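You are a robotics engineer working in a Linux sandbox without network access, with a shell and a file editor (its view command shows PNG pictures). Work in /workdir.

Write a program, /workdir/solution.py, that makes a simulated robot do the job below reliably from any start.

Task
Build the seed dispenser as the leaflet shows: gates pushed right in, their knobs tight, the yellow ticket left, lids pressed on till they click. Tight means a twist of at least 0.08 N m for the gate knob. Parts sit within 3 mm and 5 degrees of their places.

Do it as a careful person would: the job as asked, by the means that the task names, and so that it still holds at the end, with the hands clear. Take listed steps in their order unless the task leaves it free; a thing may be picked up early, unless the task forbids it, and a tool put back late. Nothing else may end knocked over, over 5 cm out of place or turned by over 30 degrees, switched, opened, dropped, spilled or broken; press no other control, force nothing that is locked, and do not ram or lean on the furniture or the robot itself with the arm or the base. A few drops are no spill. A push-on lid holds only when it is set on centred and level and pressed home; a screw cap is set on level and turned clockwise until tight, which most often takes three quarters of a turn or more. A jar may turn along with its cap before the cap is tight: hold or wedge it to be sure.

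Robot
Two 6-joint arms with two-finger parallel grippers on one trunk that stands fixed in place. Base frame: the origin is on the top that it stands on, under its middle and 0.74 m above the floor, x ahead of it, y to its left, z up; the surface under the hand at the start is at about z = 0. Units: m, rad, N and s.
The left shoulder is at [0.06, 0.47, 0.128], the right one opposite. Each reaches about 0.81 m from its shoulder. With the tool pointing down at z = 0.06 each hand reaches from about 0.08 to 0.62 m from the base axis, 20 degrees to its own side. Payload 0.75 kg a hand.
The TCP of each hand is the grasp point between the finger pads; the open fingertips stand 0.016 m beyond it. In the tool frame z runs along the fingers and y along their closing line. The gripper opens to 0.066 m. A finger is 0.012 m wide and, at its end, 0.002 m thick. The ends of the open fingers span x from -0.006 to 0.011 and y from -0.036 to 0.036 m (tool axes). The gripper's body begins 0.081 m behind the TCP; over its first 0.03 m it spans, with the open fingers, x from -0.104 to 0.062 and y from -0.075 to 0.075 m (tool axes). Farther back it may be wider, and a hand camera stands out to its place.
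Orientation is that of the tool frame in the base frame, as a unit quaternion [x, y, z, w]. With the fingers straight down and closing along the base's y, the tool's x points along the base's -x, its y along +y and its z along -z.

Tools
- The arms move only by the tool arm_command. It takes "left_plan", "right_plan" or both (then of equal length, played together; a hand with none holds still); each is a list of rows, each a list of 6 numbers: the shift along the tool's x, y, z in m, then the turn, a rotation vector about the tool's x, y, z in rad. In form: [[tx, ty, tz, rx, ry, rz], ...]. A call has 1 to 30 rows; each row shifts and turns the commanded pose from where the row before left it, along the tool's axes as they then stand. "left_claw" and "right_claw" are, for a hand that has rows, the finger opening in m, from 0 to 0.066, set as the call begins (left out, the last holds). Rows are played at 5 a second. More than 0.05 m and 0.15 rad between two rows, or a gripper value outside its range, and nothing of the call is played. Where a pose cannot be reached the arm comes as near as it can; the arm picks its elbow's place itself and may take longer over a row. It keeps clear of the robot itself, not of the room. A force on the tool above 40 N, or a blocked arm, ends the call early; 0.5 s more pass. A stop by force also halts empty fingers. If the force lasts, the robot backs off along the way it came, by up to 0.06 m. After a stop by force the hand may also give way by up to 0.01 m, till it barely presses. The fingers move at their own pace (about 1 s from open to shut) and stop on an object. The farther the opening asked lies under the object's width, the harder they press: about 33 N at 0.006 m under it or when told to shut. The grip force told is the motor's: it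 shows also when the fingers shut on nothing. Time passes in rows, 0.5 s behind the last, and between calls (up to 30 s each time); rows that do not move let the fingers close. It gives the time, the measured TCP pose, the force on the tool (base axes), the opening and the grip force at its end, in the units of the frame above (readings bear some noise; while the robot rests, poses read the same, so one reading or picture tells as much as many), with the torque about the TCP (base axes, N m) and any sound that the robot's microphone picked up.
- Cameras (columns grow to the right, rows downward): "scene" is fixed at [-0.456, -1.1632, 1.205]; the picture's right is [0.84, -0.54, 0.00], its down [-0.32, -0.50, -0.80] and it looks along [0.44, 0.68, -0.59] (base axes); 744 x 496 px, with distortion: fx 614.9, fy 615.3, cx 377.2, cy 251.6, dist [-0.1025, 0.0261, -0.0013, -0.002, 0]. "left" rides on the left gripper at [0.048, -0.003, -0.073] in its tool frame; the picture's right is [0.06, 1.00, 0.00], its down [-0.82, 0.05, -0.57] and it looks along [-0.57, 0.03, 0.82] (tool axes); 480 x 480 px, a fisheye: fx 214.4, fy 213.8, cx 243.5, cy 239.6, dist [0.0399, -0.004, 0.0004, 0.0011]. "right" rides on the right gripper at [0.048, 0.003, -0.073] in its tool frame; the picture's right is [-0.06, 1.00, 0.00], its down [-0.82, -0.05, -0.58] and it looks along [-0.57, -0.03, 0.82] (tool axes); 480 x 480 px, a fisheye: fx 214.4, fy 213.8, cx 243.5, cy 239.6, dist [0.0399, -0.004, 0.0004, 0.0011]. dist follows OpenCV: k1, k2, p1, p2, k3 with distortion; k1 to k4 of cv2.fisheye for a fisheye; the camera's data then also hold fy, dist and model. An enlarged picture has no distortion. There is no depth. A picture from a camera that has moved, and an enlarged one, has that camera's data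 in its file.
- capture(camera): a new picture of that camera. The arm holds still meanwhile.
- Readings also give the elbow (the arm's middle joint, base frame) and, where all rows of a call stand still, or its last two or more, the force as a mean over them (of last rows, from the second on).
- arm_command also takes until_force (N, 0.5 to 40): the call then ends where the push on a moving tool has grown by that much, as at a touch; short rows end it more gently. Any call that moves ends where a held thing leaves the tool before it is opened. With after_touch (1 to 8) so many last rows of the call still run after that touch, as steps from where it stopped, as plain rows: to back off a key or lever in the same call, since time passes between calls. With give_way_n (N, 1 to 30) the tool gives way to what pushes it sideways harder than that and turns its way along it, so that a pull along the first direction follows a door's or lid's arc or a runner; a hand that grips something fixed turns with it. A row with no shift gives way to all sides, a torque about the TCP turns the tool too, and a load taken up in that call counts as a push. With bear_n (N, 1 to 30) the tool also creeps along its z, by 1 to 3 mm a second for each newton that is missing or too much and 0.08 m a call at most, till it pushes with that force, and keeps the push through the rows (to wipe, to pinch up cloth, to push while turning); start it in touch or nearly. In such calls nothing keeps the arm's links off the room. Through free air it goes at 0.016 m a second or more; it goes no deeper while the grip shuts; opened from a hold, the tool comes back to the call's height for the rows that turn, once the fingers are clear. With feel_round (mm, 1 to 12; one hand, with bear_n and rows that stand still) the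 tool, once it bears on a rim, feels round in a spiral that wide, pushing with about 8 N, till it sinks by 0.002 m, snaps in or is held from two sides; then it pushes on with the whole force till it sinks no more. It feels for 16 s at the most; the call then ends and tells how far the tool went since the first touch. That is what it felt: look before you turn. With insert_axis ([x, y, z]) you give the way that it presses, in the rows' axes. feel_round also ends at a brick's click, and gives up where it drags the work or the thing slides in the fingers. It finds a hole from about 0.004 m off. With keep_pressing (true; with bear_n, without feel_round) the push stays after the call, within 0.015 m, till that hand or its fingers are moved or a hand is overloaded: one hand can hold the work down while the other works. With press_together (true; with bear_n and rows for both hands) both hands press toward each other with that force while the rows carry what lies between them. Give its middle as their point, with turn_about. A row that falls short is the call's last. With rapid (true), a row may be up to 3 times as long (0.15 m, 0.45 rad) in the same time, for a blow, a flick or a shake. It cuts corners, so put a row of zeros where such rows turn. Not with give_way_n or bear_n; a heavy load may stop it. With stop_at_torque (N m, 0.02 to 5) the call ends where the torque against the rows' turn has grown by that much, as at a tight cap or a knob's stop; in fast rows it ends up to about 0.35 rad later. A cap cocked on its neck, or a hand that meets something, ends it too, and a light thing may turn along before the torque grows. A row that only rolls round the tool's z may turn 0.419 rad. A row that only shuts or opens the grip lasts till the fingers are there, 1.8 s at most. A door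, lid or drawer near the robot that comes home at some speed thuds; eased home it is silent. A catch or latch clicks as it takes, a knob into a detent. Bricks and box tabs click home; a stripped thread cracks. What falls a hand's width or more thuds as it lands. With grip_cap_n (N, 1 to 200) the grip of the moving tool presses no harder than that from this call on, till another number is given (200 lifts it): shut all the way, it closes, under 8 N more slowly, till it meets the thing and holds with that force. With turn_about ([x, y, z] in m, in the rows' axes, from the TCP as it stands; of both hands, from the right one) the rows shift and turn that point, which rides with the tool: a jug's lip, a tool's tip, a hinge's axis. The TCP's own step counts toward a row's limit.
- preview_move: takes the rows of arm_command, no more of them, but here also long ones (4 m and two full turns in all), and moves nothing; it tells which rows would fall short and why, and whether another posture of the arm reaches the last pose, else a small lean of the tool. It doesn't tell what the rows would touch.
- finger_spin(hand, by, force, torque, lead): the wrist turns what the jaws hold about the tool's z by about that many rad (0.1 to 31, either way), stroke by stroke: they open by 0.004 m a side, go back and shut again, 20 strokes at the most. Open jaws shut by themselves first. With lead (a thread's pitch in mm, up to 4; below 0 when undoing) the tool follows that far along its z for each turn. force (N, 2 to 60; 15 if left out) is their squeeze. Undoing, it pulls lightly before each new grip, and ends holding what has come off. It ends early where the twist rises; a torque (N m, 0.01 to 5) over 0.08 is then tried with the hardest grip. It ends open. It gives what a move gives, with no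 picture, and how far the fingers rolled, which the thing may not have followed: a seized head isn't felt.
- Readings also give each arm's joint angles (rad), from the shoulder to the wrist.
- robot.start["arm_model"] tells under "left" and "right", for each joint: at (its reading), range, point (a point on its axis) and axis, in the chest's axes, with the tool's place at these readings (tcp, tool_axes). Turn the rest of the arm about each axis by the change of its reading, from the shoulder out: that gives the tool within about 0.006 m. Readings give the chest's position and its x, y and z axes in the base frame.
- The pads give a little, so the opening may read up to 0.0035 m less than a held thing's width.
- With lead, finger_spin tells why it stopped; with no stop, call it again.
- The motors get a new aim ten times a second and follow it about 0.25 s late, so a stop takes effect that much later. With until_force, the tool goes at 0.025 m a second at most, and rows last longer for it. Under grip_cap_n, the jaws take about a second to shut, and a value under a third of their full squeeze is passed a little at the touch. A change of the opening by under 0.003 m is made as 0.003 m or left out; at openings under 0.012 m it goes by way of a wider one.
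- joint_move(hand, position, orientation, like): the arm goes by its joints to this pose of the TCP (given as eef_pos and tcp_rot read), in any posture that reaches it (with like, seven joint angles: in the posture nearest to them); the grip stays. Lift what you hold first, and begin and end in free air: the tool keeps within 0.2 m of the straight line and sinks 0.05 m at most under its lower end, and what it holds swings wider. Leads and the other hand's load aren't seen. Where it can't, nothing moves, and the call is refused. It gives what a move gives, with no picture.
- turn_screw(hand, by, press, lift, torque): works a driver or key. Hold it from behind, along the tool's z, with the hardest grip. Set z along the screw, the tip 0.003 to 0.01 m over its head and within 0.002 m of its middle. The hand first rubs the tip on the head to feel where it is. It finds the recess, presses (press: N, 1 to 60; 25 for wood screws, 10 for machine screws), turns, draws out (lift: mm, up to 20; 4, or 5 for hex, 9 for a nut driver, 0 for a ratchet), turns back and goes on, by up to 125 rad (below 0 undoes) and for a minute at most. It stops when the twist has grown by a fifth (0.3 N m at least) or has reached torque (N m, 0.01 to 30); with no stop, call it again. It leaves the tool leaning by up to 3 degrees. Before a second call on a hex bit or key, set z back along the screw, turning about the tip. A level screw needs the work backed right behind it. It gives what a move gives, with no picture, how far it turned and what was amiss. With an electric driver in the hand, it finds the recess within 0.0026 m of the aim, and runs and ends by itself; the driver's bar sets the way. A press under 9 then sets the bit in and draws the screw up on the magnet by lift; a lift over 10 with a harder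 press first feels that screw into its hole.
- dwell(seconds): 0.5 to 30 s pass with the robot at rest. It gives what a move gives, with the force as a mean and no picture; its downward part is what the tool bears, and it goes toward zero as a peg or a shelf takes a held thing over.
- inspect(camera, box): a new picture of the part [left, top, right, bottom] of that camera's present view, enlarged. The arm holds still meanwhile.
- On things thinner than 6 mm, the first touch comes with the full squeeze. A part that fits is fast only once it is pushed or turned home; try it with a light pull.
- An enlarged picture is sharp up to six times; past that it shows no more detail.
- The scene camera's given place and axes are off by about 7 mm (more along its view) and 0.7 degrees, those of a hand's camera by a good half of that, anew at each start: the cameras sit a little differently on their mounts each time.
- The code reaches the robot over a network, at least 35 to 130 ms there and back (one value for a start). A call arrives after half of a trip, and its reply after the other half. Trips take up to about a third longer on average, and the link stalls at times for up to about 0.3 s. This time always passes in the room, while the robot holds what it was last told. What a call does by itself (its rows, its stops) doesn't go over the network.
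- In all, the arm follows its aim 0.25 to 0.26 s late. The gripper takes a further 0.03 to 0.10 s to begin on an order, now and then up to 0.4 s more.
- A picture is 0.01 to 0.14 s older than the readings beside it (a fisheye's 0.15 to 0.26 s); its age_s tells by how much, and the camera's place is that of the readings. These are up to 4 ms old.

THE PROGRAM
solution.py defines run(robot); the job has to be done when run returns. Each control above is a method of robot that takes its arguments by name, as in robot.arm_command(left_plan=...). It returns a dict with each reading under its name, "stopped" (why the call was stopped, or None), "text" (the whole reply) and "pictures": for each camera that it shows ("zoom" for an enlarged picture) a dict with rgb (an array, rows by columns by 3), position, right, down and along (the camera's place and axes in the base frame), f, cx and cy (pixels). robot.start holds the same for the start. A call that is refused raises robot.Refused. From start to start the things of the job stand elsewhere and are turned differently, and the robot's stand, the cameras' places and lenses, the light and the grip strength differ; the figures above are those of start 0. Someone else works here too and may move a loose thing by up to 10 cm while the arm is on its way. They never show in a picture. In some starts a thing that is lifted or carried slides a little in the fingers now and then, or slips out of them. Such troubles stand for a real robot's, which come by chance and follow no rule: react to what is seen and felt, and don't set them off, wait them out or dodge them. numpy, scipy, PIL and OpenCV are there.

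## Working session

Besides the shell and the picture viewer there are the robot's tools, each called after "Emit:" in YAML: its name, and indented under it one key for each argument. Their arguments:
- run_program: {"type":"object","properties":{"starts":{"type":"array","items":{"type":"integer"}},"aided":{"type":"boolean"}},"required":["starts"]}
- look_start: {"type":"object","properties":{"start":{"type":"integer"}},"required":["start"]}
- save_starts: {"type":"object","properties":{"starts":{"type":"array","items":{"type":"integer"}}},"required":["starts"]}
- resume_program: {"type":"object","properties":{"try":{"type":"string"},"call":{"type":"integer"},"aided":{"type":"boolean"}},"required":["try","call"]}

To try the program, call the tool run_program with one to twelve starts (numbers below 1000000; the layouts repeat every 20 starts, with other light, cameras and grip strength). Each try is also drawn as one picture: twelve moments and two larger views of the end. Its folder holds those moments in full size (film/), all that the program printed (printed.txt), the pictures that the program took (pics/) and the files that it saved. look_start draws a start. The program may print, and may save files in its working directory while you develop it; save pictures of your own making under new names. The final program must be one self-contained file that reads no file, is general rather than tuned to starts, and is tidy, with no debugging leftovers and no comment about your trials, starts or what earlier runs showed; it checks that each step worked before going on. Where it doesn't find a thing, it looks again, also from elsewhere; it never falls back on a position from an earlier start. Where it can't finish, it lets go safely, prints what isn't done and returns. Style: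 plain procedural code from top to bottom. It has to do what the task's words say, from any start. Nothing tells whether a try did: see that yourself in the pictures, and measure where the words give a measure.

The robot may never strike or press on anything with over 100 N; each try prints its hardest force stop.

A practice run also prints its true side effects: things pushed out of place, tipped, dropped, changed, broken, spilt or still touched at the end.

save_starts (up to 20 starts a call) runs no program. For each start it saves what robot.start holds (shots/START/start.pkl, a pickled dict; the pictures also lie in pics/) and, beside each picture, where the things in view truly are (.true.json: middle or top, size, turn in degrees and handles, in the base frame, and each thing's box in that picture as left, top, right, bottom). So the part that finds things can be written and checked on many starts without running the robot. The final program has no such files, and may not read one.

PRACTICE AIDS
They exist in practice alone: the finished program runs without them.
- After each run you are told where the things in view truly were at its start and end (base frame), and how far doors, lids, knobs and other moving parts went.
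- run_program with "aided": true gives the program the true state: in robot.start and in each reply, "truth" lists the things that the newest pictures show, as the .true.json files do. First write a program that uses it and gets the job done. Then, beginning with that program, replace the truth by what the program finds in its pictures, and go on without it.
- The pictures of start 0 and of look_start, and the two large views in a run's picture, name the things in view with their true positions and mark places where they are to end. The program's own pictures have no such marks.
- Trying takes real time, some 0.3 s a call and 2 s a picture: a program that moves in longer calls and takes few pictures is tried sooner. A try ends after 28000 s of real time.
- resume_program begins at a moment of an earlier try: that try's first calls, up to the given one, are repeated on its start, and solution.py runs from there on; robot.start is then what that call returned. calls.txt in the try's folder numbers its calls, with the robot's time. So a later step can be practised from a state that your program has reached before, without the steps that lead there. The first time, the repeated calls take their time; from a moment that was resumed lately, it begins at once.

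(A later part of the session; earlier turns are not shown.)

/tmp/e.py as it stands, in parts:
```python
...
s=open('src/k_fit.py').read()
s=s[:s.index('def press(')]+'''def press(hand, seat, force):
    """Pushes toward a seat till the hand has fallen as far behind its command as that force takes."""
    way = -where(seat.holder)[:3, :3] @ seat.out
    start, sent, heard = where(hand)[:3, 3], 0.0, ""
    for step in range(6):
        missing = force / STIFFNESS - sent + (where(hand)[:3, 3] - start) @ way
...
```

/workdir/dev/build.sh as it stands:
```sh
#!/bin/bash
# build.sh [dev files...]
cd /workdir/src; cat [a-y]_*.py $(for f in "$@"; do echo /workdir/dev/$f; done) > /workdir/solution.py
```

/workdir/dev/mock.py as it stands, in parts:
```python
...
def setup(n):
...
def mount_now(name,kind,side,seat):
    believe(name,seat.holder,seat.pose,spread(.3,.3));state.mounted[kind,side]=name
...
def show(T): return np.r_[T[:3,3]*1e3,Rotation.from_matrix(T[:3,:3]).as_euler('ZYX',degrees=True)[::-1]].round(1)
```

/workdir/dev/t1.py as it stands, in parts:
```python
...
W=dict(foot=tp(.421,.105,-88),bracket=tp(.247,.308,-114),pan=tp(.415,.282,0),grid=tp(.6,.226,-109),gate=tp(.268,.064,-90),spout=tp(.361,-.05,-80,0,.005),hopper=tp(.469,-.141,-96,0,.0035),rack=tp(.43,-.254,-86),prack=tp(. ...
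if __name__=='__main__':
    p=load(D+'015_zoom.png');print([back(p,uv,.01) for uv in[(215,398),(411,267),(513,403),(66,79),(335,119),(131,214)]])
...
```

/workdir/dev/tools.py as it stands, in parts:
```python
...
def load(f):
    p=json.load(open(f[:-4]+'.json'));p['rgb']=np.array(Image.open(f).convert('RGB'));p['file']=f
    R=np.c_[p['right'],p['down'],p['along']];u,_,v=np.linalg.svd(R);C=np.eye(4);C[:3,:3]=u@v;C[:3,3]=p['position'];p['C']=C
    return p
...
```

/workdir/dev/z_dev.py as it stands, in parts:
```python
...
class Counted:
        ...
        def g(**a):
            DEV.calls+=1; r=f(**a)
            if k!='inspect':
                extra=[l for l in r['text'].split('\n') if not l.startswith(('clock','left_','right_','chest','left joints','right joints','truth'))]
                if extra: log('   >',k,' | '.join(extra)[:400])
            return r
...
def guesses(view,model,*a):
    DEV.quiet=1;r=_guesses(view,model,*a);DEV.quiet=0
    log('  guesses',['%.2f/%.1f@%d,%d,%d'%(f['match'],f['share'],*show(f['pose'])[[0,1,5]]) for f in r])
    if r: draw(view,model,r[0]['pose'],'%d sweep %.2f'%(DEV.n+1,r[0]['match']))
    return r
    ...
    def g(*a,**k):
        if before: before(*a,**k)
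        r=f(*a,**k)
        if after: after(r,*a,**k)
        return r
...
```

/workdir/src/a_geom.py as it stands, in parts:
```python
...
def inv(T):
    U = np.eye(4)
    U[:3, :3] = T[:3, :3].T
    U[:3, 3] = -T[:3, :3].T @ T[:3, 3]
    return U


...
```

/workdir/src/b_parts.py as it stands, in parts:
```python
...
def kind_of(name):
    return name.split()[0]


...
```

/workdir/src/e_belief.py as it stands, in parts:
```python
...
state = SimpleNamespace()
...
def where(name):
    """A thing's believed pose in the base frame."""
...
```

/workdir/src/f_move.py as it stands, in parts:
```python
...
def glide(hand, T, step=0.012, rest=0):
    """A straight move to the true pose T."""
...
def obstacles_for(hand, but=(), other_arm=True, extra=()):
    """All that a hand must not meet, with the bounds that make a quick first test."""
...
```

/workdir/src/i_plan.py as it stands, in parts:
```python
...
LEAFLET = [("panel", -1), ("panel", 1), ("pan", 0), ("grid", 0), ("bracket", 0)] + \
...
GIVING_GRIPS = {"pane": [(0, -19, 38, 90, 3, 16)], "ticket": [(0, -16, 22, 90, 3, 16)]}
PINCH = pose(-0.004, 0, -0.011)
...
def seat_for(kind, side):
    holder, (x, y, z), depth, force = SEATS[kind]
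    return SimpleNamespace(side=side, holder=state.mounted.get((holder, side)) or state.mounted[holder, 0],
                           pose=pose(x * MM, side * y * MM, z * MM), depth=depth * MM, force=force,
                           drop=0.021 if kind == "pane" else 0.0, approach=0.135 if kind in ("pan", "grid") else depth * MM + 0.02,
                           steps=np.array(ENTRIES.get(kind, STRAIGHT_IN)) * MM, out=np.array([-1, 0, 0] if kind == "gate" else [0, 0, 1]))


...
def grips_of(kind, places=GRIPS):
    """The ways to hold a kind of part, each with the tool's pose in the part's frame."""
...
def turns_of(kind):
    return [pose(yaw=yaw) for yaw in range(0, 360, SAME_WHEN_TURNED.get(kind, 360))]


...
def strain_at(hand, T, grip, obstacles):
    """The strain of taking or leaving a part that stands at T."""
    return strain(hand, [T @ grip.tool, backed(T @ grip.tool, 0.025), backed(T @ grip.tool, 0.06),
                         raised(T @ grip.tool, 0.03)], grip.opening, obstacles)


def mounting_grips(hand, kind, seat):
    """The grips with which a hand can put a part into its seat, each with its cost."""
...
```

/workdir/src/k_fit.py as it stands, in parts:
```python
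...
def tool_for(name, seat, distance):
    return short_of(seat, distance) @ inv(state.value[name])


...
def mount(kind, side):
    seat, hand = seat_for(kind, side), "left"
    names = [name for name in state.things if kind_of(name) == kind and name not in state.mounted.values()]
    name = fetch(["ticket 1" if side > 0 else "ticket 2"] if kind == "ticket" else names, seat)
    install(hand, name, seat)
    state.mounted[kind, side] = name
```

Emit:
resume_program:
  try: "020_start1"
  call: 494

```text
start 1: the program ran to its end; ended at 1074 s after 281 calls; force stops 0; side effects: none; picture: runs/025_start1/film.png
truly, at the start (base frame, m): dispenser foot middle [0.421, 0.105, 0.018], turned -88.0 degrees; bin bracket middle [0.247, 0.308, 0.024], turned -114.0 degrees; spill pan middle [0.415, 0.282, 0.009], turned 0.0 degrees; spill grid middle [0.6, 0.226, 0.007], turned -109.0 degrees; side panel middle [0.451, 0.434, 0.062], turned -67.0 degrees; spout housing middle [0.361, -0.05, 0.032], turned -80.0 degrees; slide gate middle [0.273, 0.138, 0.014], turned -105.0 degrees; seed hopper middle [0.489, -0.049, 0.058], turned -91.0 degrees; hopper pane middle [0.449, -0.253, 0.037], turned -86.0 degrees; chia price ticket middle [0.37, -0.258, 0.029], turned -86.0 degrees; side panel middle [0.469, 0.39, 0.062], turned -67.0 degrees; spout housing middle [0.367, -0.147, 0.032], turned -98.0 degrees; slide gate middle [0.268, 0.064, 0.014], turned -90.0 degrees; seed hopper middle [0.469, -0.141, 0.058], turned -96.0 degrees; hopper pane middle [0.489, -0.25, 0.037], turned -86.0 degrees; flax price ticket middle [0.41, -0.256, 0.029], turned -86.0 degrees
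truly, at the end (base frame, m): dispenser foot middle [0.421, 0.105, 0.018], turned -88.0 degrees; bin bracket middle [0.421, 0.104, 0.123], turned -88.0 degrees; spill pan middle [0.421, 0.104, 0.021], turned 92.0 degrees; spill grid middle [0.422, 0.104, 0.023], turned -88.0 degrees; side panel middle [0.424, 0.021, 0.068], turned -88.0 degrees; spout housing middle [0.415, 0.149, 0.125], turned -88.0 degrees; slide gate middle [0.395, 0.059, 0.147], turned -89.0 degrees; seed hopper middle [0.489, -0.049, 0.058], turned -91.0 degrees; hopper pane middle [0.449, -0.253, 0.037], turned -86.0 degrees; chia price ticket middle [0.37, -0.258, 0.029], turned -86.0 degrees; side panel middle [0.418, 0.189, 0.068], turned -88.0 degrees; spout housing middle [0.418, 0.06, 0.125], turned -88.0 degrees; slide gate middle [0.393, 0.149, 0.147], turned -89.0 degrees; seed hopper middle [0.417, 0.06, 0.2], turned -88.0 degrees; hopper pane middle [0.489, -0.25, 0.037], turned -86.0 degrees; flax price ticket middle [0.41, -0.256, 0.029], turned -86.0 degrees
7.1
[764 1064s]     mv go 16.3 aside [-0.4 -0.   0. ] turn [ 0.3 -0.   0.1] F [5.3, -8.7, 2.2] M [0.13, 0.06, 0.08] e [-0.1 -1.8  0.9  0.4 -0.9 -0. ] op 57.1
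[765 1065s]     mv go 16.6 aside [-0.2 -0.5  0. ] turn [ 0.1 -0.1  0. ] F [3.9, -8.6, 2.5] M [0.07, 0.06, 0.06] e [-0.2 -1.8  1.1  0.4 -1.  -0. ] op 57.1
[766 1066s]     mv go 13.3 aside [-0.7 -0.6  0. ] turn [-0.  0.  0.] F [4.2, -8.6, 2.6] M [0.08, 0.1, 0.07] e [-0.2 -1.7  1.1  0.1 -1.  -0.1] op 57.1
[767 1066s]     mv go 10.4 aside [-0.3  0.5  0. ] turn [ 0.2  0.  -0. ] F [4.4, -8.2, 2.1] M [0.1, 0.07, 0.08] e [-0.2 -1.7  1.   0.1 -1.   0. ] op 57.1
[767 1066s] ENTER hopper 1 True go 10.4 aside [-0.3  0.5  0. ] turn [ 0.2  0.  -0. ]
[768 1068s]     mv go 0.8 aside [-0.3 -0.5  0. ] turn [-0.1  0.  -0. ] F [5.2, -7.7, 2.0] M [0.02, 0.13, 0.04] e [-0.2 -1.8  1.2  0.1 -1.1  0.1] op 57.1
[769 1069s]     mv go 0.7 aside [ 0.6 -0.5  0. ] turn [-0.7 -0.5 -0.1] F [2.5, -6.2, 5.4] M [0.18, 0.33, 0.12] e [-0.3 -1.   1.2  0.2 -1.   0.2] op 57.1
[770 1070s]     mv go 0.8 aside [-0.2  0.6  0. ] turn [-0.6 -0.4  0.1] F [-3.7, 6.5, -4.0] M [-0.09, -0.12, -0.02] e [-0.  -0.   0.1 -0.  -0.4 -0.1] op 57.1
[775 1074s]   accept #77 l foot m=0.55 n=2511 d [ 0.1 -0.1  0.2  0.1  0.1 -0. ] sd [0.6 0.6 0.3 0.1 0.1 0.2]
[775 1074s]   accept #78 l spout 2 m=0.52 n=773 d [ 0.3  0.1 -0.   0.1 -0.1  0.1] sd [0.3 0.3 0.3 0.2 0.2 0.2]
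[775 1074s]   accept #79 r foot m=0.51 n=2409 d [-0.1  0.1  0.  -0.1  0.  -0. ] sd [0.4 0.4 0.2 0.1 0.1 0.1]
[775 1074s]   accept #80 r spout 2 m=0.50 n=732 d [-0.2  0.1  0.1 -0.1  0.  -0.1] sd [0.3 0.3 0.2 0.2 0.1 0.2]
[775 1074s]   accept #81 l hopper 1 m=0.52 n=1167 d [-0.1 -0.4 -0.3  0.6  0.1 -0.1] sd [1.5 1.5 1.5 1.2 1.2 1.2]
[775 1074s]   accept #82 r hopper 1 m=0.56 n=1322 d [ 0.2  0.3 -0.4  0.2 -0.1  0. ] sd [0.4 0.4 0.4 0.3 0.3 0.4]
[775 1074s]   LOOK hopper 1 m=0.56 go 0.3 aside [-0.2  0.3  0. ] turn [ 0.1 -0.4  0. ]
[775 1074s] CHECKPOINT done hopper -1 call 775 real 624 cpu 18
[775 1074s] STEP hopper 1
Traceback (most recent call last):
  File "solution.py", line 1853, in steps
    else: mount(kind,side)
          ~~~~~^^^^^^^^^^^
  File "solution.py", line 1820, in g
    r=f(*a,**k)
  File "solution.py", line 1736, in mount
    name = fetch(["ticket 1" if side > 0 else "ticket 2"] if kind == "ticket" else names, seat)
  File "solution.py", line 1516, in fetch
    raise Trouble("no hand can take the " + kind)
<run_path>.Trouble: no hand can take the hopper
[775 1074s] END real 630 cpu 25
```

```bash
cd /workdir; grep -v -E "accept| mv " runs/025_start1/printed.txt | cut -c1-150 | head -90
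```

```text
[494 643s] CHECKPOINT holding knob 1 call 494 real 0 cpu 0
[498 653s]   LOOK knob 1 m=0.77 go 34.1 aside [ 1.5 -1.3  0. ] turn [ 1.3 -2.8 -1. ]
[502 656s]   LOOK knob 1 m=0.75 go 18.8 aside [-0.1  0.2  0. ] turn [-0.   0.2  0.1]
[508 661s] ENTER knob 1 True go 8.0 aside [ 0.4 -0.7  0. ] turn [-0.2 -0.1  0.2]
[511 670s]     roll 3.74 False go 7.2 aside [-1.   3.6  0. ] turn [ -0.2   1.9 145.8] Mz 0.04
[519 683s]     roll 5.40 False go 7.7 aside [0.7 2.5 0. ] turn [ -0.4   1.6 146. ] Mz 0.02
[525 695s]     roll 5.40 False go 6.3 aside [1.7 2.2 0. ] turn [ -0.5   1.6 146.2] Mz -0.01
[532 707s]     roll 5.41 False go 5.7 aside [-1.5  1.7  0. ] turn [ -0.4   1.5 146. ] Mz 0.02
[539 719s]     roll 5.40 False go 5.7 aside [1.2 1.8 0. ] turn [ -0.7   1.8 146.2] Mz -0.02
[547 740s]     roll 5.41 False go 4.2 aside [-2.7  1.6  0. ] turn [ -0.6   1.7 145.6] Mz 0.04
[555 760s]     roll 5.39 False go 4.6 aside [1.4 1.7 0. ] turn [ -1.1   2.1 146.5] Mz 0.04
[562 768s]    > arm_command stopped in row 16 (left hand): the torque grew by the amount asked; the commanded pose is now the measured one
[562 772s]     roll 5.41 True go 0.9 aside [-0.7 -0.2  0. ] turn [-0.5 -0.6 12. ] Mz 0.0
[563 773s]     roll 0.03 False go 0.6 aside [-0.2 -1.   0. ] turn [-0.7 -0.7 11.5] Mz 0.07
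[564 774s]     roll 0.03 False go 0.6 aside [ 0.1 -0.4  0. ] turn [-0.7 -0.7 10.7] Mz 0.15
[565 775s]     roll 0.03 False go 0.8 aside [-0.2  0.1  0. ] turn [-0.5 -0.6  9.1] Mz 0.15
[566 776s]     roll 0.03 False go 0.7 aside [-0.3 -0.1  0. ] turn [-0.5 -0.7  7.8] Mz 0.19
[567 776s]     roll 0.03 False go 0.7 aside [-0.2 -0.2  0. ] turn [-0.6 -0.7  6.6] Mz 0.18
[568 777s]     roll 0.03 False go 0.5 aside [-0.2 -0.4  0. ] turn [-0.6 -0.8  5. ] Mz 0.14
[569 778s]     roll 0.03 False go 0.4 aside [-0.2 -0.5  0. ] turn [-0.6 -0.8  3.7] Mz 0.14
[570 778s]     roll 0.03 False go 0.4 aside [-0.1 -0.5  0. ] turn [-0.6 -0.8  2.3] Mz 0.19
[571 779s]     roll 0.03 False go 0.4 aside [-0.1 -0.4  0. ] turn [-0.6 -0.8  0.9] Mz 0.18
[572 780s]     roll 0.03 False go 0.4 aside [-0.1 -0.4  0. ] turn [-0.6 -0.8  0.3] Mz 0.29
[581 789s]   LOOK knob 1 m=0.73 go 1.0 aside [-0.1 -0.1  0. ] turn [ 0.3 -1.4 -0.2]
[581 789s] CHECKPOINT done call 581 real 202 cpu 3
[581 789s] STEP knob 1
[582 795s] GRASP right knob 2 grip [-4.  0. 11.] yaw 0 tilt 0 [ 260. -196.   -0.    0.   -0.    5.]
[592 806s]   opening 24.9 grip 32.9
[594 808s]   in hand [-0.3 -0.  -0.1 -0.1 -0.3 -0.5]
[594 808s] PUT right knob 2 [240.  50.   0.   0.   0. -30.]
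[596 814s]   in hand [-0.4 -0.  -0.1 -0.1 -0.2 -0.6]
[605 827s] GRASP left knob 2 grip [-4.  0. 11.] yaw 0 tilt 0 [240.  51.   0.   0.  -0. -30.]
[615 839s]   opening 24.4 grip 33.2
[617 841s]   in hand [-0.7  0.  -1.3  0.1 -0.3 -0.1]
[617 841s] CHECKPOINT holding knob 2 call 617 real 257 cpu 6
[621 852s]   LOOK knob 2 m=0.76 go 30.5 aside [-1.8  2.1  0. ] turn [ 0.  -2.5  0.1]
[625 854s]   LOOK knob 2 m=0.76 go 21.7 aside [ 1.  -0.8  0. ] turn [-0.2 -0.3  0. ]
[631 859s] ENTER knob 2 False go 9.2 aside [0.2 0.3 0. ] turn [-0.3 -0.5 -0. ]
[634 860s]   LOOK knob 2 m=0.73 go 8.3 aside [ 0.2 -0.2  0. ] turn [-0.4 -0.5  0.2]
[637 863s]   NO MATCH #44 r ['foot', 'pan', 'bracket', 'grid', 'panel 1', 'panel 2', 'gate 1', 'gate 2', 'spout 1', 'spout 2', 'knob 1'] 0.15196866308
[637 863s]   NO MATCH #45 r ['gate 2'] 0.10584260605801528
[637 863s]   LOOK knob 2 m=0.75 go 30.5 aside [3.2 0.2 0. ] turn [ 0.1 -0.4  0.7]
[641 865s]   NO MATCH #50 r ['foot', 'pan', 'bracket', 'grid', 'panel 1', 'panel 2', 'gate 1', 'gate 2', 'spout 1', 'spout 2', 'knob 1'] 0.13933731472
[641 865s]   NO MATCH #51 r ['gate 2'] 0.1136415699008809
[641 865s]   LOOK knob 2 m=0.74 go 20.1 aside [-0.8 -0.   0. ] turn [-0.2 -0.4  0.2]
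[647 870s] ENTER knob 2 True go 7.6 aside [ 0.2 -0.3  0. ] turn [-0.4 -0.3 -0.1]
[650 880s]     roll 3.58 False go 6.2 aside [-1.3  0.6  0. ] turn [  8.3   2.7 155.6] Mz 0.03
[658 893s]     roll 5.40 False go 7.3 aside [-2.3  1.5  0. ] turn [  8.1   2.5 155.3] Mz 0.02
[664 905s]     roll 5.40 False go 8.8 aside [-1.1  1.7  0. ] turn [  7.8   2.7 155.6] Mz 0.03
[671 917s]     roll 5.40 False go 5.7 aside [-0.6  1.8  0. ] turn [  7.8   2.9 155.7] Mz 0.06
[677 929s]     roll 5.40 False go 5.1 aside [-0.9  1.4  0. ] turn [  7.8   3.1 155.7] Mz 0.03
[684 948s]     roll 5.40 False go 5.5 aside [-0.5  1.4  0. ] turn [  7.5   3.  155.7] Mz 0.04
[692 968s]     roll 5.40 False go 4.6 aside [-1.1  0.6  0. ] turn [  7.5   3.1 155.6] Mz 0.01
[698 976s]    > arm_command stopped in row 11 (left hand): the torque grew by the amount asked; the commanded pose is now the measured one
[698 979s]     roll 5.40 True go 3.7 aside [-1.8  0.7  0. ] turn [ 1.9  0.5 47.6] Mz -0.05
[699 980s]     roll 0.03 False go 3.7 aside [-2.2  0.8  0. ] turn [ 1.9  0.5 46.9] Mz 0.02
[700 981s]     roll 0.03 False go 3.7 aside [-2.   0.5  0. ] turn [ 1.8  0.5 46.1] Mz 0.1
[701 982s]     roll 0.03 False go 3.8 aside [-1.9  1.1  0. ] turn [ 1.9  0.6 45.1] Mz 0.13
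[702 982s]     roll 0.03 False go 3.8 aside [-1.7  1.1  0. ] turn [ 1.7  0.5 43.7] Mz 0.12
[703 983s]     roll 0.03 False go 3.7 aside [-1.7  1.   0. ] turn [ 1.7  0.5 42.4] Mz 0.16
[704 984s]     roll 0.03 False go 3.7 aside [-1.6  1.   0. ] turn [ 1.6  0.4 40.6] Mz 0.16
[705 985s]     roll 0.03 False go 3.5 aside [-1.5  1.5  0. ] turn [ 1.5  0.6 39.4] Mz 0.13
[706 986s]     roll 0.03 False go 3.6 aside [-1.4  1.4  0. ] turn [ 1.4  0.5 38.1] Mz 0.21
[716 995s]   LOOK knob 2 m=0.69 go 1.3 aside [-0.3 -0.1  0. ] turn [ 0.5 -1.2  1.6]
[716 995s] CHECKPOINT done knob 1 call 716 real 527 cpu 11
[716 995s] STEP hopper -1
[717 1000s] GRASP right hopper 1 grip [  0.   0. 104.] yaw 0 tilt 10 [ 475. -142.    0.    0.   -0.   -6.]
[727 1011s]   opening 57.1 grip 32.9
[729 1014s]   in hand [ 0.2 -0.  -1.   0.1  0.2  0.1]
[729 1014s] PUT right hopper 1 [315. -25.   0.   0.   0.   0.]
[731 1018s]   in hand [ 0.2 -0.  -1.   0.1  0.2  0.1]
[740 1030s] GRASP left hopper 1 grip [  0.   0. 105.] yaw 0 tilt 40 [314. -25.   0.   0.  -0.  -0.]
[751 1045s]   opening 57.1 grip 33.2
[753 1047s]   in hand [ 0.1 -0.  -0.9  0.4  0.  -0.5]
[753 1047s] CHECKPOINT holding hopper 1 call 753 real 581 cpu 13
[757 1057s]   LOOK hopper 1 m=0.61 go 34.3 aside [-1.4  3.   0. ] turn [ 0.5 -0.2  0.4]
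[761 1061s]   LOOK hopper 1 m=0.60 go 16.5 aside [1.3 0.9 0. ] turn [ 0.6  0.1 -0. ]
[767 1066s] ENTER hopper 1 True go 10.4 aside [-0.3  0.5  0. ] turn [ 0.2  0.  -0. ]
[775 1074s]   LOOK hopper 1 m=0.56 go 0.3 aside [-0.2  0.3  0. ] turn [ 0.1 -0.4  0. ]
[775 1074s] CHECKPOINT done hopper -1 call 775 real 624 cpu 18
[775 1074s] STEP hopper 1
Traceback (most recent call last):
  File "solution.py", line 1853, in steps
    else: mount(kind,side)
          ~~~~~^^^^^^^^^^^
  File "solution.py", line 1820, in g
    r=f(*a,**k)
  File "solution.py", line 1736, in mount
    name = fetch(["ticket 1" if side > 0 else "ticket 2"] if kind == "ticket" else names, seat)
  File "solution.py", line 1516, in fetch
```

View /workdir/runs/025_start1/film.png

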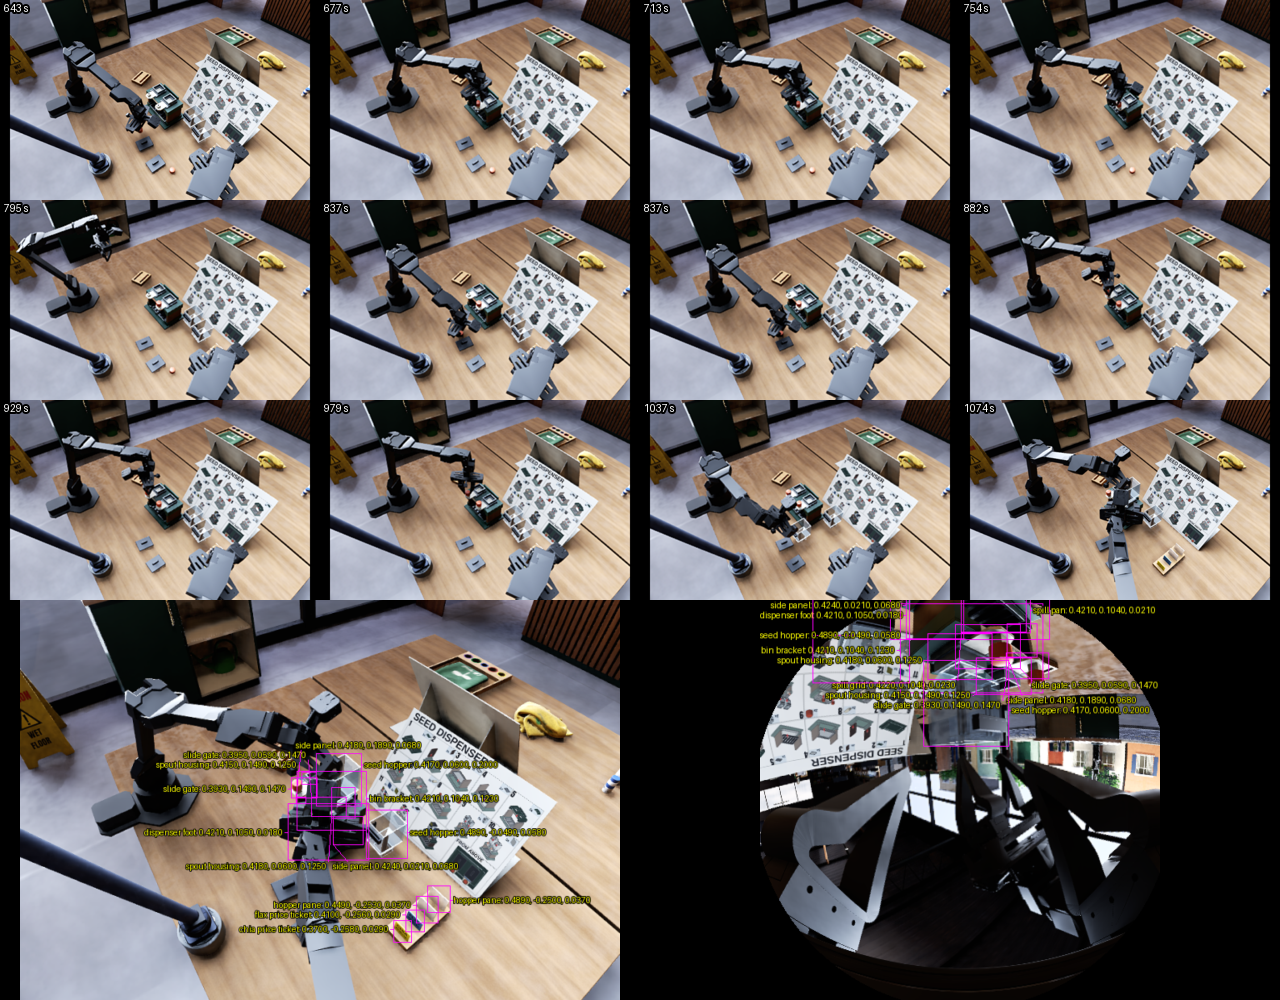

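```bash
cd /workdir; cat > /tmp/l.py <<'E'
import json,numpy as np,cv2
from PIL import Image
ims=[]
for n in range(20):
    c=json.load(open('shots/%d/pics/000_scene.json'%n));im=np.array(Image.open('shots/%d/pics/000_scene.png'%n).convert('RGB'))
    if n==0: print(c)
    R=np.array([c['right'],c['down'],c['along']]);p=np.array(c['position'])
    K=np.array([[c['f'],0,c['cx']],[0,c['fy'],c['cy']],[0,0,1]])
    X,Y=np.meshgrid(np.linspace(-.1,1.1,300)[::-1],np.linspace(-.5,.7,300)[::-1],indexing='ij')
    P=(np.c_[X.ravel(),Y.ravel(),0*X.ravel()]-p)@R.T
    uv=cv2.projectPoints(P,np.zeros(3),np.zeros(3),K,np.array(c['dist']))[0].reshape(300,300,2).astype(np.float32)
    w=cv2.remap(im,uv,None,cv2.INTER_LINEAR)
    for x in(.5,.6,.7): r=int((1.1-x)/1.2*299);w[r,::4]=(255,0,0)
    for y in(0,.3,-.3): r=int((.7-y)/1.2*299);w[::4,r]=(255,0,0)
    cv2.putText(w,str(n),(3,20),0,.7,(255,255,0),2);ims.append(w[:230])
Image.fromarray(np.vstack([np.hstack(ims[i*5:i*5+5]) for i in range(4)])).save('/tmp/a.png')
E
python /tmp/l.py
```

```text
{'position': [-0.456, -1.1632, 1.205], 'right': [0.8401, -0.5425, 0.0], 'down': [-0.3224, -0.4993, -0.8042], 'along': [0.4363, 0.6756, -0.5943], 'f': 614.9, 'cx': 377.2, 'cy': 251.6, 'fy': 615.3, 'dist': [-0.1025, 0.0261, -0.0013, -0.002, 0], 'model': 'radial', 'age_s': 0.101}
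```

View /tmp/a.png

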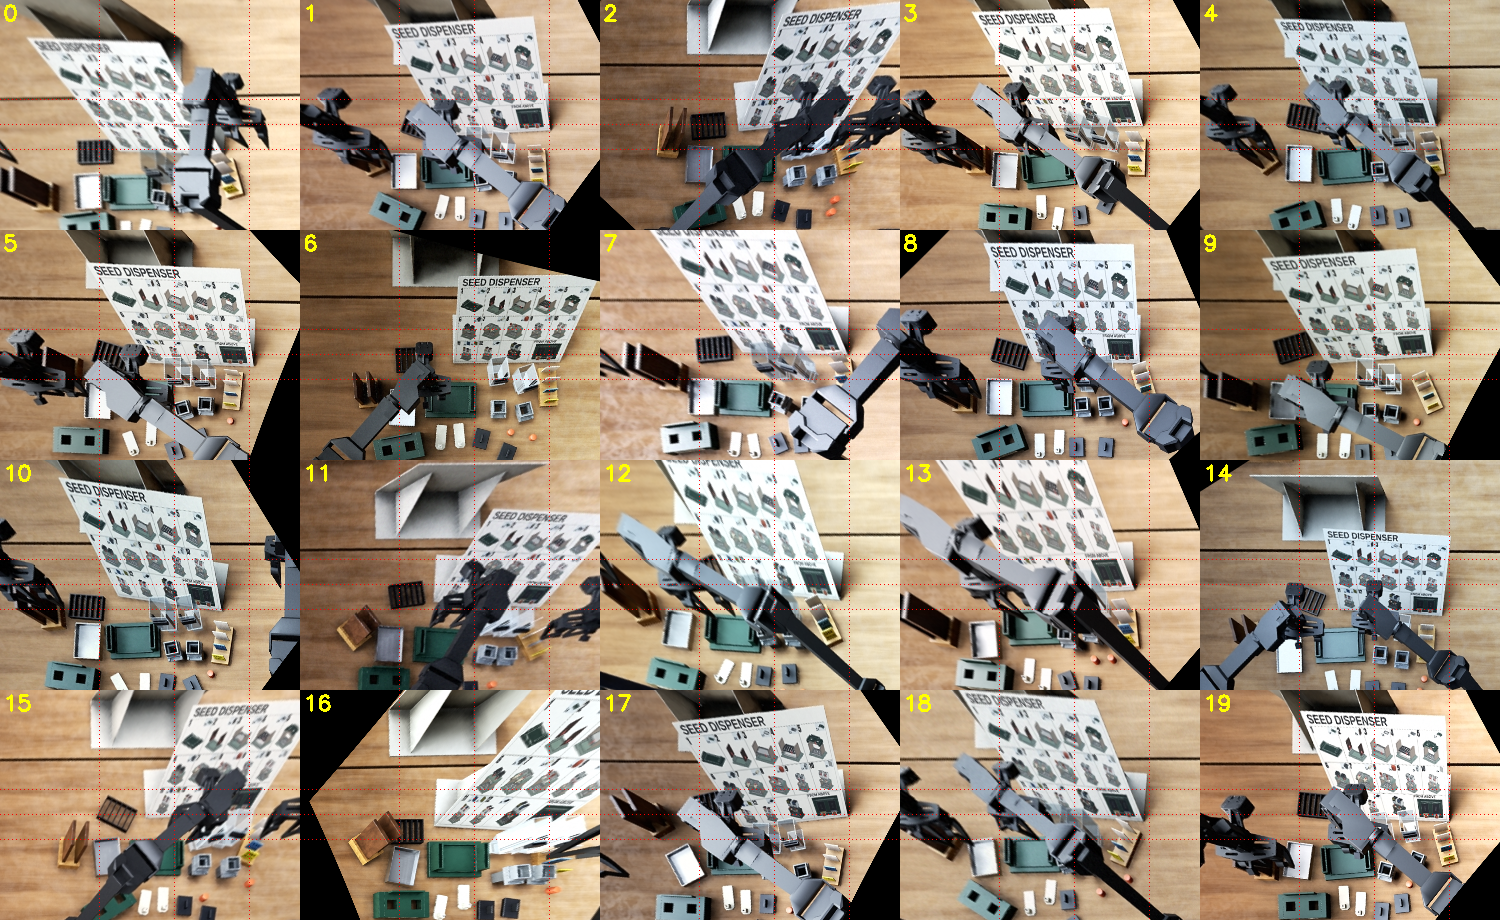

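```bash
cd /workdir; cat > /tmp/l.py <<'E'
import json,numpy as np,cv2
from PIL import Image
ims=[]
for n in (6,9):
    c=json.load(open('shots/%d/pics/000_scene.json'%n));im=np.array(Image.open('shots/%d/pics/000_scene.png'%n).convert('RGB'))
    R=np.array([c['right'],c['down'],c['along']]);p=np.array(c['position'])
    K=np.array([[c['f'],0,c['cx']],[0,c['fy'],c['cy']],[0,0,1]])
    u=cv2.projectPoints((np.array([[.64,-.08,.12]])-p)@R.T,np.zeros(3),np.zeros(3),K,np.array(c['dist']))[0].ravel().astype(int)
    x0,y0=u[0]-125,u[1]-110;print(n,x0,y0)
    ims.append(cv2.resize(im[y0:y0+220,x0:x0+250],None,fx=3,fy=3,interpolation=cv2.INTER_CUBIC))
Image.fromarray(np.hstack(ims)).save('/tmp/a.png')
E
python /tmp/l.py
```

```text
6 303 -15Traceback (most recent call last):
  File "/tmp/l.py", line 10, in <module>
    ims.append(cv2.resize(im[y0:y0+220,x0:x0+250],None,fx=3,fy=3,interpolation=cv2.INTER_CUBIC))
               ~~~~~~~~~~^^^^^^^^^^^^^^^^^^^^^^^^^^^^^^^^^^^^^^^^^^^^^^^^^^^^^^^^^^^^^^^^^^^^^^
cv2.error: OpenCV(4.12.0) /io/opencv/modules/imgproc/src/resize.cpp:4208: error: (-215:Assertion failed) !ssize.empty() in function 'resize'
```

View /tmp/a.png

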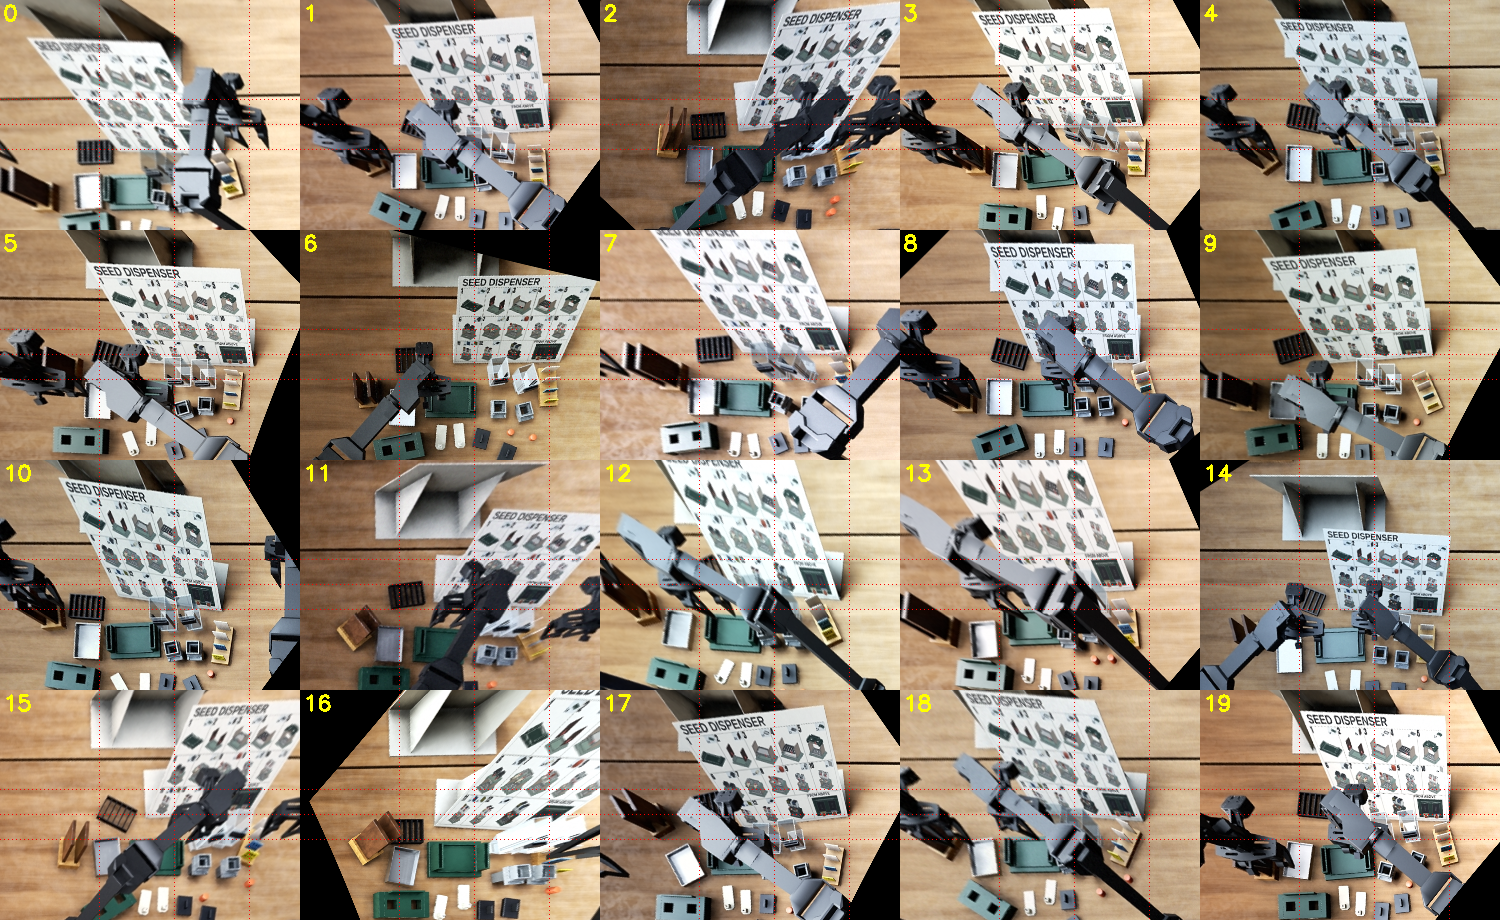

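```bash
cd /workdir; sed -i 's/x0,y0=u\[0\]-125,u\[1\]-110/x0,y0=u[0]-125,max(0,u[1]-110)/' /tmp/l.py; python /tmp/l.py
```

```text
6 303 0
9 419 176
```

View /tmp/a.png

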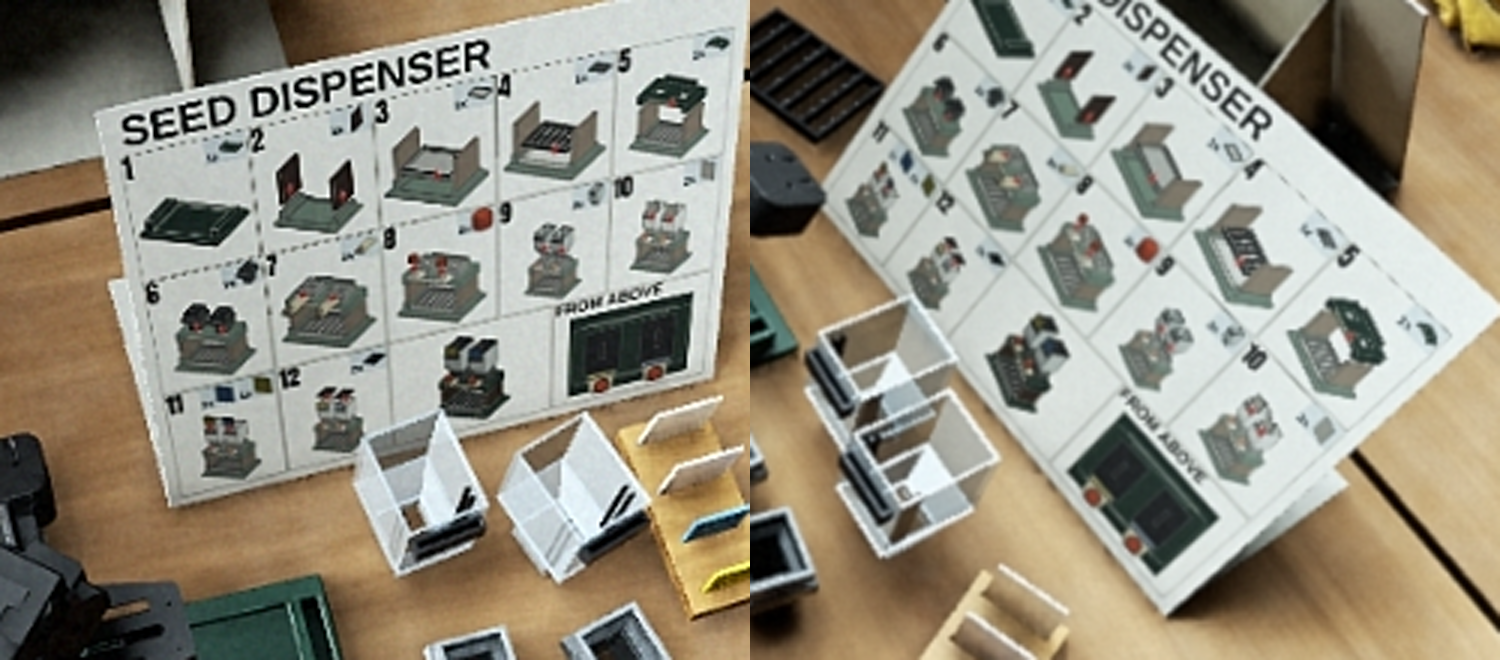

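```bash
cd /workdir; cat > /tmp/l2.py <<'E'
import json,numpy as np,cv2
np.set_printoptions(precision=3,suppress=True)
for n,o,pts,s in((6,(303,0),[(170,505),(715,385),(95,112)],0),(9,(419-250,176),[(825,205),(1167,615),(1497,313)],1)):
    c=json.load(open('shots/%d/pics/000_scene.json'%n));R=np.array([c['right'],c['down'],c['along']]);p=np.array(c['position'])
    K=np.array([[c['f'],0,c['cx']],[0,c['fy'],c['cy']],[0,0,1]])
    r=np.c_[cv2.undistortPoints((np.array(pts)/3.+o)[None],K,np.array(c['dist']))[:,0] if 0 else cv2.undistortPoints((np.array(pts)/3.+o).reshape(-1,1,2),K,np.array(c['dist']))[:,0],np.ones(3)]@R
    a,b=[p-r[i]*p[2]/r[i,2] for i in(0,1)];w=(a-b)/np.linalg.norm(a-b);f=(a,b)[s]
    t=p+r[2]*((f-p)@w)/(r[2]@w)
    print(n,a,b,np.linalg.norm(a-b),t-f,np.linalg.norm(t-f))
    for th in json.load(open('shots/%d/pics/000_scene.true.json'%n))['things']:
        if th['name'] in('dispenser foot','seed hopper'): print('  ',th['name'],th['centre'],th['yaw'])
E
python /tmp/l2.py
```

```text
6 [0.568 0.086 0.   ] [ 0.565 -0.34   0.   ] 0.4262620655291668 [ 0.176 -0.001  0.228] 0.28761530333271607
   dispenser foot [0.408, 0.106, 0.018] -90.0
   seed hopper [0.489, -0.064, 0.058] -81.0
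   seed hopper [0.462, -0.166, 0.058] -72.0
9 [0.572 0.181 0.   ] [ 0.599 -0.235  0.   ] 0.41725600157118403 [0.139 0.009 0.27 ] 0.30370430057506514
   dispenser foot [0.413, 0.157, 0.018] -92.0
   seed hopper [0.483, -0.022, 0.058] -91.0
   seed hopper [0.464, -0.097, 0.058] -90.0
```

```bash
cd /workdir; cat > dev/plan_test.py <<'E'
import sys;sys.path.insert(0,'/workdir/dev')
from mock import *
S.sense=lambda *a,**k:.8
S.sense_together=lambda *a,**k:.8
oc=S.close_on
def gd(g):
    T=g.tool@inv(PINCH);return '%d/%d'%(round(np.degrees(np.arctan2(T[1,1],T[0,1]))-90+180)%360-180,round(np.degrees(np.arccos(-T[2,2]))))
def co(h,n,g,t): state.robot.o[h]=g.width;sc=S.set_claw;S.set_claw=lambda h,o:sc(h,g.width);oc(h,n,g,t);S.set_claw=sc;out.append('%s:%s(%s)'%(h[0],n.replace(' ',''),gd(g)))
S.close_on=co
S.press=lambda *a:None
S.screw_on=lambda h,n,s:S.glide(h,tool_for(n,s,0))
S.slack=lambda h,c:np.zeros(6)
pd=S.put_down
def p(h,n,T): out.append('@%d,%d,%d'%tuple(show(T)[[0,1,5]]));pd(h,n,T)
S.put_down=p
lj=S.look_at_joint
def l(n,s):
    if state.parked['right'] and kind_of(n)!='knob': out.append('NOWATCH')
    return lj(n,s)
S.look_at_joint=l
def skip(first):
    for kind,side in LEAFLET[:first]:
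        names=[n for n in state.things if kind_of(n)==kind and n not in state.mounted.values()]
        mount_now(names[0],kind,side,seat_for(kind,side))
if __name__=='__main__':
  first,last=int(sys.argv[1]),int(sys.argv[2])
  for n in map(int,sys.argv[3:]):
    try: r=setup(n)
    except Exception as e: print(n,'setup',repr(e));continue
    out=[];t=time.time();skip(first)
    try:
        for kind,side in LEAFLET[first:last]: S.mount(kind,side)
    except Trouble as e: out.append('FAIL %s %s'%(e,[f.name for f in traceback.extract_tb(e.__traceback__)][1:]))
    print(n,'cpu %.0fs sim %.0f calls %d pics %d'%(time.time()-t,r.t,r.calls,r.pics),' '.join(out),flush=True)
E
dev/build.sh; cat > /tmp/m.py <<'E'
import sys;sys.path.insert(0,'/workdir/dev')
import plan_test as P
from mock import *
for n in (0,1,9,14):
  r=setup(n);P.out=[];P.skip(13)
  for kind in('pane','ticket','lid'):
    for side in(-1,1):
        print(n,kind,side,[(P.gd(g),round(c,1)) for c,g in mounting_grips('left',kind,seat_for(kind,side))])
  for nm in('pane 1','pane 2','ticket 1','ticket 2'):
    k=kind_of(nm);ob=obstacles_for('right',other_arm=False)
    print('   ',nm,[(P.gd(g),round(min(strain_at('right',where(nm)@t,g,ob) for t in turns_of(k)),1)) for g in grips_of(k,GIVING_GRIPS)])
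E
python /tmp/m.py
```

```text
0 pane -1 [('-90/10', np.float64(3.0)), ('-90/20', np.float64(1.0)), ('-90/30', np.float64(1.8)), ('-90/40', np.float64(3.1)), ('-90/50', np.float64(4.9))]
0 pane 1 [('-90/0', np.float64(0.4)), ('-90/10', np.float64(0.6)), ('-90/20', np.float64(1.1)), ('-90/30', np.float64(1.9)), ('-90/40', np.float64(3.1)), ('-90/50', np.float64(4.9)), ('90/0', np.float64(0.9))]
0 ticket -1 [('-90/0', np.float64(3.2)), ('-90/10', np.float64(0.4)), ('-90/20', np.float64(0.7)), ('-90/30', np.float64(1.5)), ('-90/40', np.float64(2.7)), ('-90/50', np.float64(4.1)), ('90/0', np.float64(2.8))]
0 ticket 1 [('-90/0', np.float64(0.1)), ('-90/10', np.float64(0.2)), ('-90/20', np.float64(0.7)), ('-90/30', np.float64(1.5)), ('-90/40', np.float64(2.7)), ('-90/50', np.float64(4.2)), ('90/0', np.float64(0.6)), ('90/10', np.float64(0.8))]
0 lid -1 [('0/10', np.float64(2.9)), ('0/20', np.float64(1.0)), ('0/30', np.float64(1.5)), ('0/40', np.float64(2.7)), ('0/50', np.float64(4.2))]
0 lid 1 [('0/0', np.float64(0.2)), ('0/10', np.float64(0.2)), ('0/20', np.float64(0.7)), ('0/30', np.float64(1.5)), ('0/40', np.float64(2.7)), ('0/50', np.float64(4.2)), ('-180/0', np.float64(0.7))]
    pane 1 [('90/50', np.float64(0.5)), ('90/60', np.float64(0.5)), ('-90/50', np.float64(0.4)), ('-90/60', np.float64(0.5))]
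    pane 2 [('90/50', np.float64(0.4)), ('90/60', np.float64(0.5)), ('-90/50', np.float64(0.4)), ('-90/60', np.float64(0.5))]
    ticket 1 [('90/50', np.float64(0.5)), ('90/60', np.float64(0.6)), ('-90/50', np.float64(0.6)), ('-90/60', np.float64(0.7))]
    ticket 2 [('90/50', np.float64(0.5)), ('90/60', np.float64(0.6)), ('-90/50', np.float64(1.0)), ('-90/60', np.float64(1.0))]
1 pane -1 [('-90/30', np.float64(3.9)), ('-90/40', np.float64(3.1)), ('-90/50', np.float64(4.9))]
1 pane 1 [('-90/10', np.float64(3.7)), ('-90/20', np.float64(1.2)), ('-90/30', np.float64(1.9)), ('-90/40', np.float64(3.1)), ('-90/50', np.float64(4.9))]
1 ticket -1 [('-90/20', np.float64(3.5)), ('-90/30', np.float64(1.6)), ('-90/40', np.float64(2.6)), ('-90/50', np.float64(4.1))]
1 ticket 1 [('-90/0', np.float64(3.0)), ('-90/10', np.float64(0.5)), ('-90/20', np.float64(0.7)), ('-90/30', np.float64(1.5)), ('-90/40', np.float64(2.7)), ('-90/50', np.float64(4.2)), ('90/0', np.float64(2.6))]
1 lid -1 [('0/40', np.float64(3.2)), ('0/50', np.float64(4.2))]
1 lid 1 [('0/10', np.float64(2.7)), ('0/20', np.float64(0.8)), ('0/30', np.float64(1.5)), ('0/40', np.float64(2.7)), ('0/50', np.float64(4.2))]
    pane 1 [('90/50', np.float64(0.5)), ('90/60', np.float64(0.5)), ('-90/50', np.float64(0.4)), ('-90/60', np.float64(0.5))]
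    pane 2 [('90/50', np.float64(0.4)), ('90/60', np.float64(0.5)), ('-90/50', np.float64(0.4)), ('-90/60', np.float64(0.5))]
    ticket 1 [('90/50', np.float64(0.5)), ('90/60', np.float64(0.7)), ('-90/50', np.float64(0.7)), ('-90/60', np.float64(0.8))]
    ticket 2 [('90/50', np.float64(0.5)), ('90/60', np.float64(0.6)), ('-90/50', np.float64(1.1)), ('-90/60', np.float64(1.3))]
9 pane -1 [('-90/20', np.float64(2.5)), ('-90/30', np.float64(1.9)), ('-90/40', np.float64(3.1)), ('-90/50', np.float64(4.9))]
9 pane 1 [('-90/0', np.float64(1.7)), ('-90/10', np.float64(0.6)), ('-90/20', np.float64(1.1)), ('-90/30', np.float64(1.9)), ('-90/40', np.float64(3.2)), ('-90/50', np.float64(4.9)), ('90/0', np.float64(1.7))]
9 ticket -1 [('-90/10', np.float64(1.5)), ('-90/20', np.float64(0.8)), ('-90/30', np.float64(1.5)), ('-90/40', np.float64(2.7)), ('-90/50', np.float64(4.2))]
9 ticket 1 [('-90/0', np.float64(0.2)), ('-90/10', np.float64(0.3)), ('-90/20', np.float64(0.7)), ('-90/30', np.float64(1.6)), ('-90/40', np.float64(2.7)), ('-90/50', np.float64(4.2)), ('90/0', np.float64(0.5))]
9 lid -1 [('0/20', np.float64(1.6)), ('0/30', np.float64(1.5)), ('0/40', np.float64(2.7)), ('0/50', np.float64(4.2))]
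9 lid 1 [('0/0', np.float64(2.0)), ('0/10', np.float64(0.3)), ('0/20', np.float64(0.7)), ('0/30', np.float64(1.5)), ('0/40', np.float64(2.7)), ('0/50', np.float64(4.1)), ('-180/0', np.float64(2.0))]
    pane 1 [('90/50', np.float64(0.4)), ('90/60', np.float64(0.5)), ('-90/50', np.float64(0.4)), ('-90/60', np.float64(0.5))]
    pane 2 [('90/50', np.float64(0.4)), ('90/60', np.float64(0.4)), ('-90/50', np.float64(0.4)), ('-90/60', np.float64(0.4))]
    ticket 1 [('90/50', np.float64(0.5)), ('90/60', np.float64(0.6)), ('-90/50', np.float64(0.6)), ('-90/60', np.float64(0.6))]
    ticket 2 [('90/50', np.float64(0.5)), ('90/60', np.float64(0.5)), ('-90/50', np.float64(1.0)), ('-90/60', np.float64(1.0))]
14 pane -1 [('-90/20', np.float64(1.1)), ('-90/30', np.float64(1.8)), ('-90/40', np.float64(3.1)), ('-90/50', np.float64(4.9))]
14 pane 1 [('-90/0', np.float64(0.4)), ('-90/10', np.float64(0.6)), ('-90/20', np.float64(1.1)), ('-90/30', np.float64(1.9)), ('-90/40', np.float64(3.1)), ('-90/50', np.float64(4.9)), ('90/0', np.float64(0.9))]
14 ticket -1 [('-90/10', np.float64(0.7)), ('-90/20', np.float64(0.7)), ('-90/30', np.float64(1.5)), ('-90/40', np.float64(2.6)), ('-90/50', np.float64(4.1))]
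14 ticket 1 [('-90/0', np.float64(0.1)), ('-90/10', np.float64(0.2)), ('-90/20', np.float64(0.7)), ('-90/30', np.float64(1.5)), ('-90/40', np.float64(2.7)), ('-90/50', np.float64(4.2)), ('90/0', np.float64(0.6)), ('90/10', np.float64(0.9))]
14 lid -1 [('0/20', np.float64(1.3)), ('0/30', np.float64(1.6)), ('0/40', np.float64(2.7)), ('0/50', np.float64(4.2))]
14 lid 1 [('0/0', np.float64(0.3)), ('0/10', np.float64(0.2)), ('0/20', np.float64(0.7)), ('0/30', np.float64(1.5)), ('0/40', np.float64(2.7)), ('0/50', np.float64(4.2)), ('-180/0', np.float64(0.7))]
    pane 1 [('90/50', np.float64(0.5)), ('90/60', np.float64(0.6)), ('-90/50', np.float64(0.4)), ('-90/60', np.float64(0.5))]
    pane 2 [('90/50', np.float64(0.4)), ('90/60', np.float64(0.5)), ('-90/50', np.float64(0.4)), ('-90/60', np.float64(0.5))]
    ticket 1 [('90/50', np.float64(0.5)), ('90/60', np.float64(0.9)), ('-90/50', np.float64(1.2)), ('-90/60', inf)]
    ticket 2 [('90/50', np.float64(0.5)), ('90/60', np.float64(0.7)), ('-90/50', np.float64(1.4)), ('-90/60', inf)]
```

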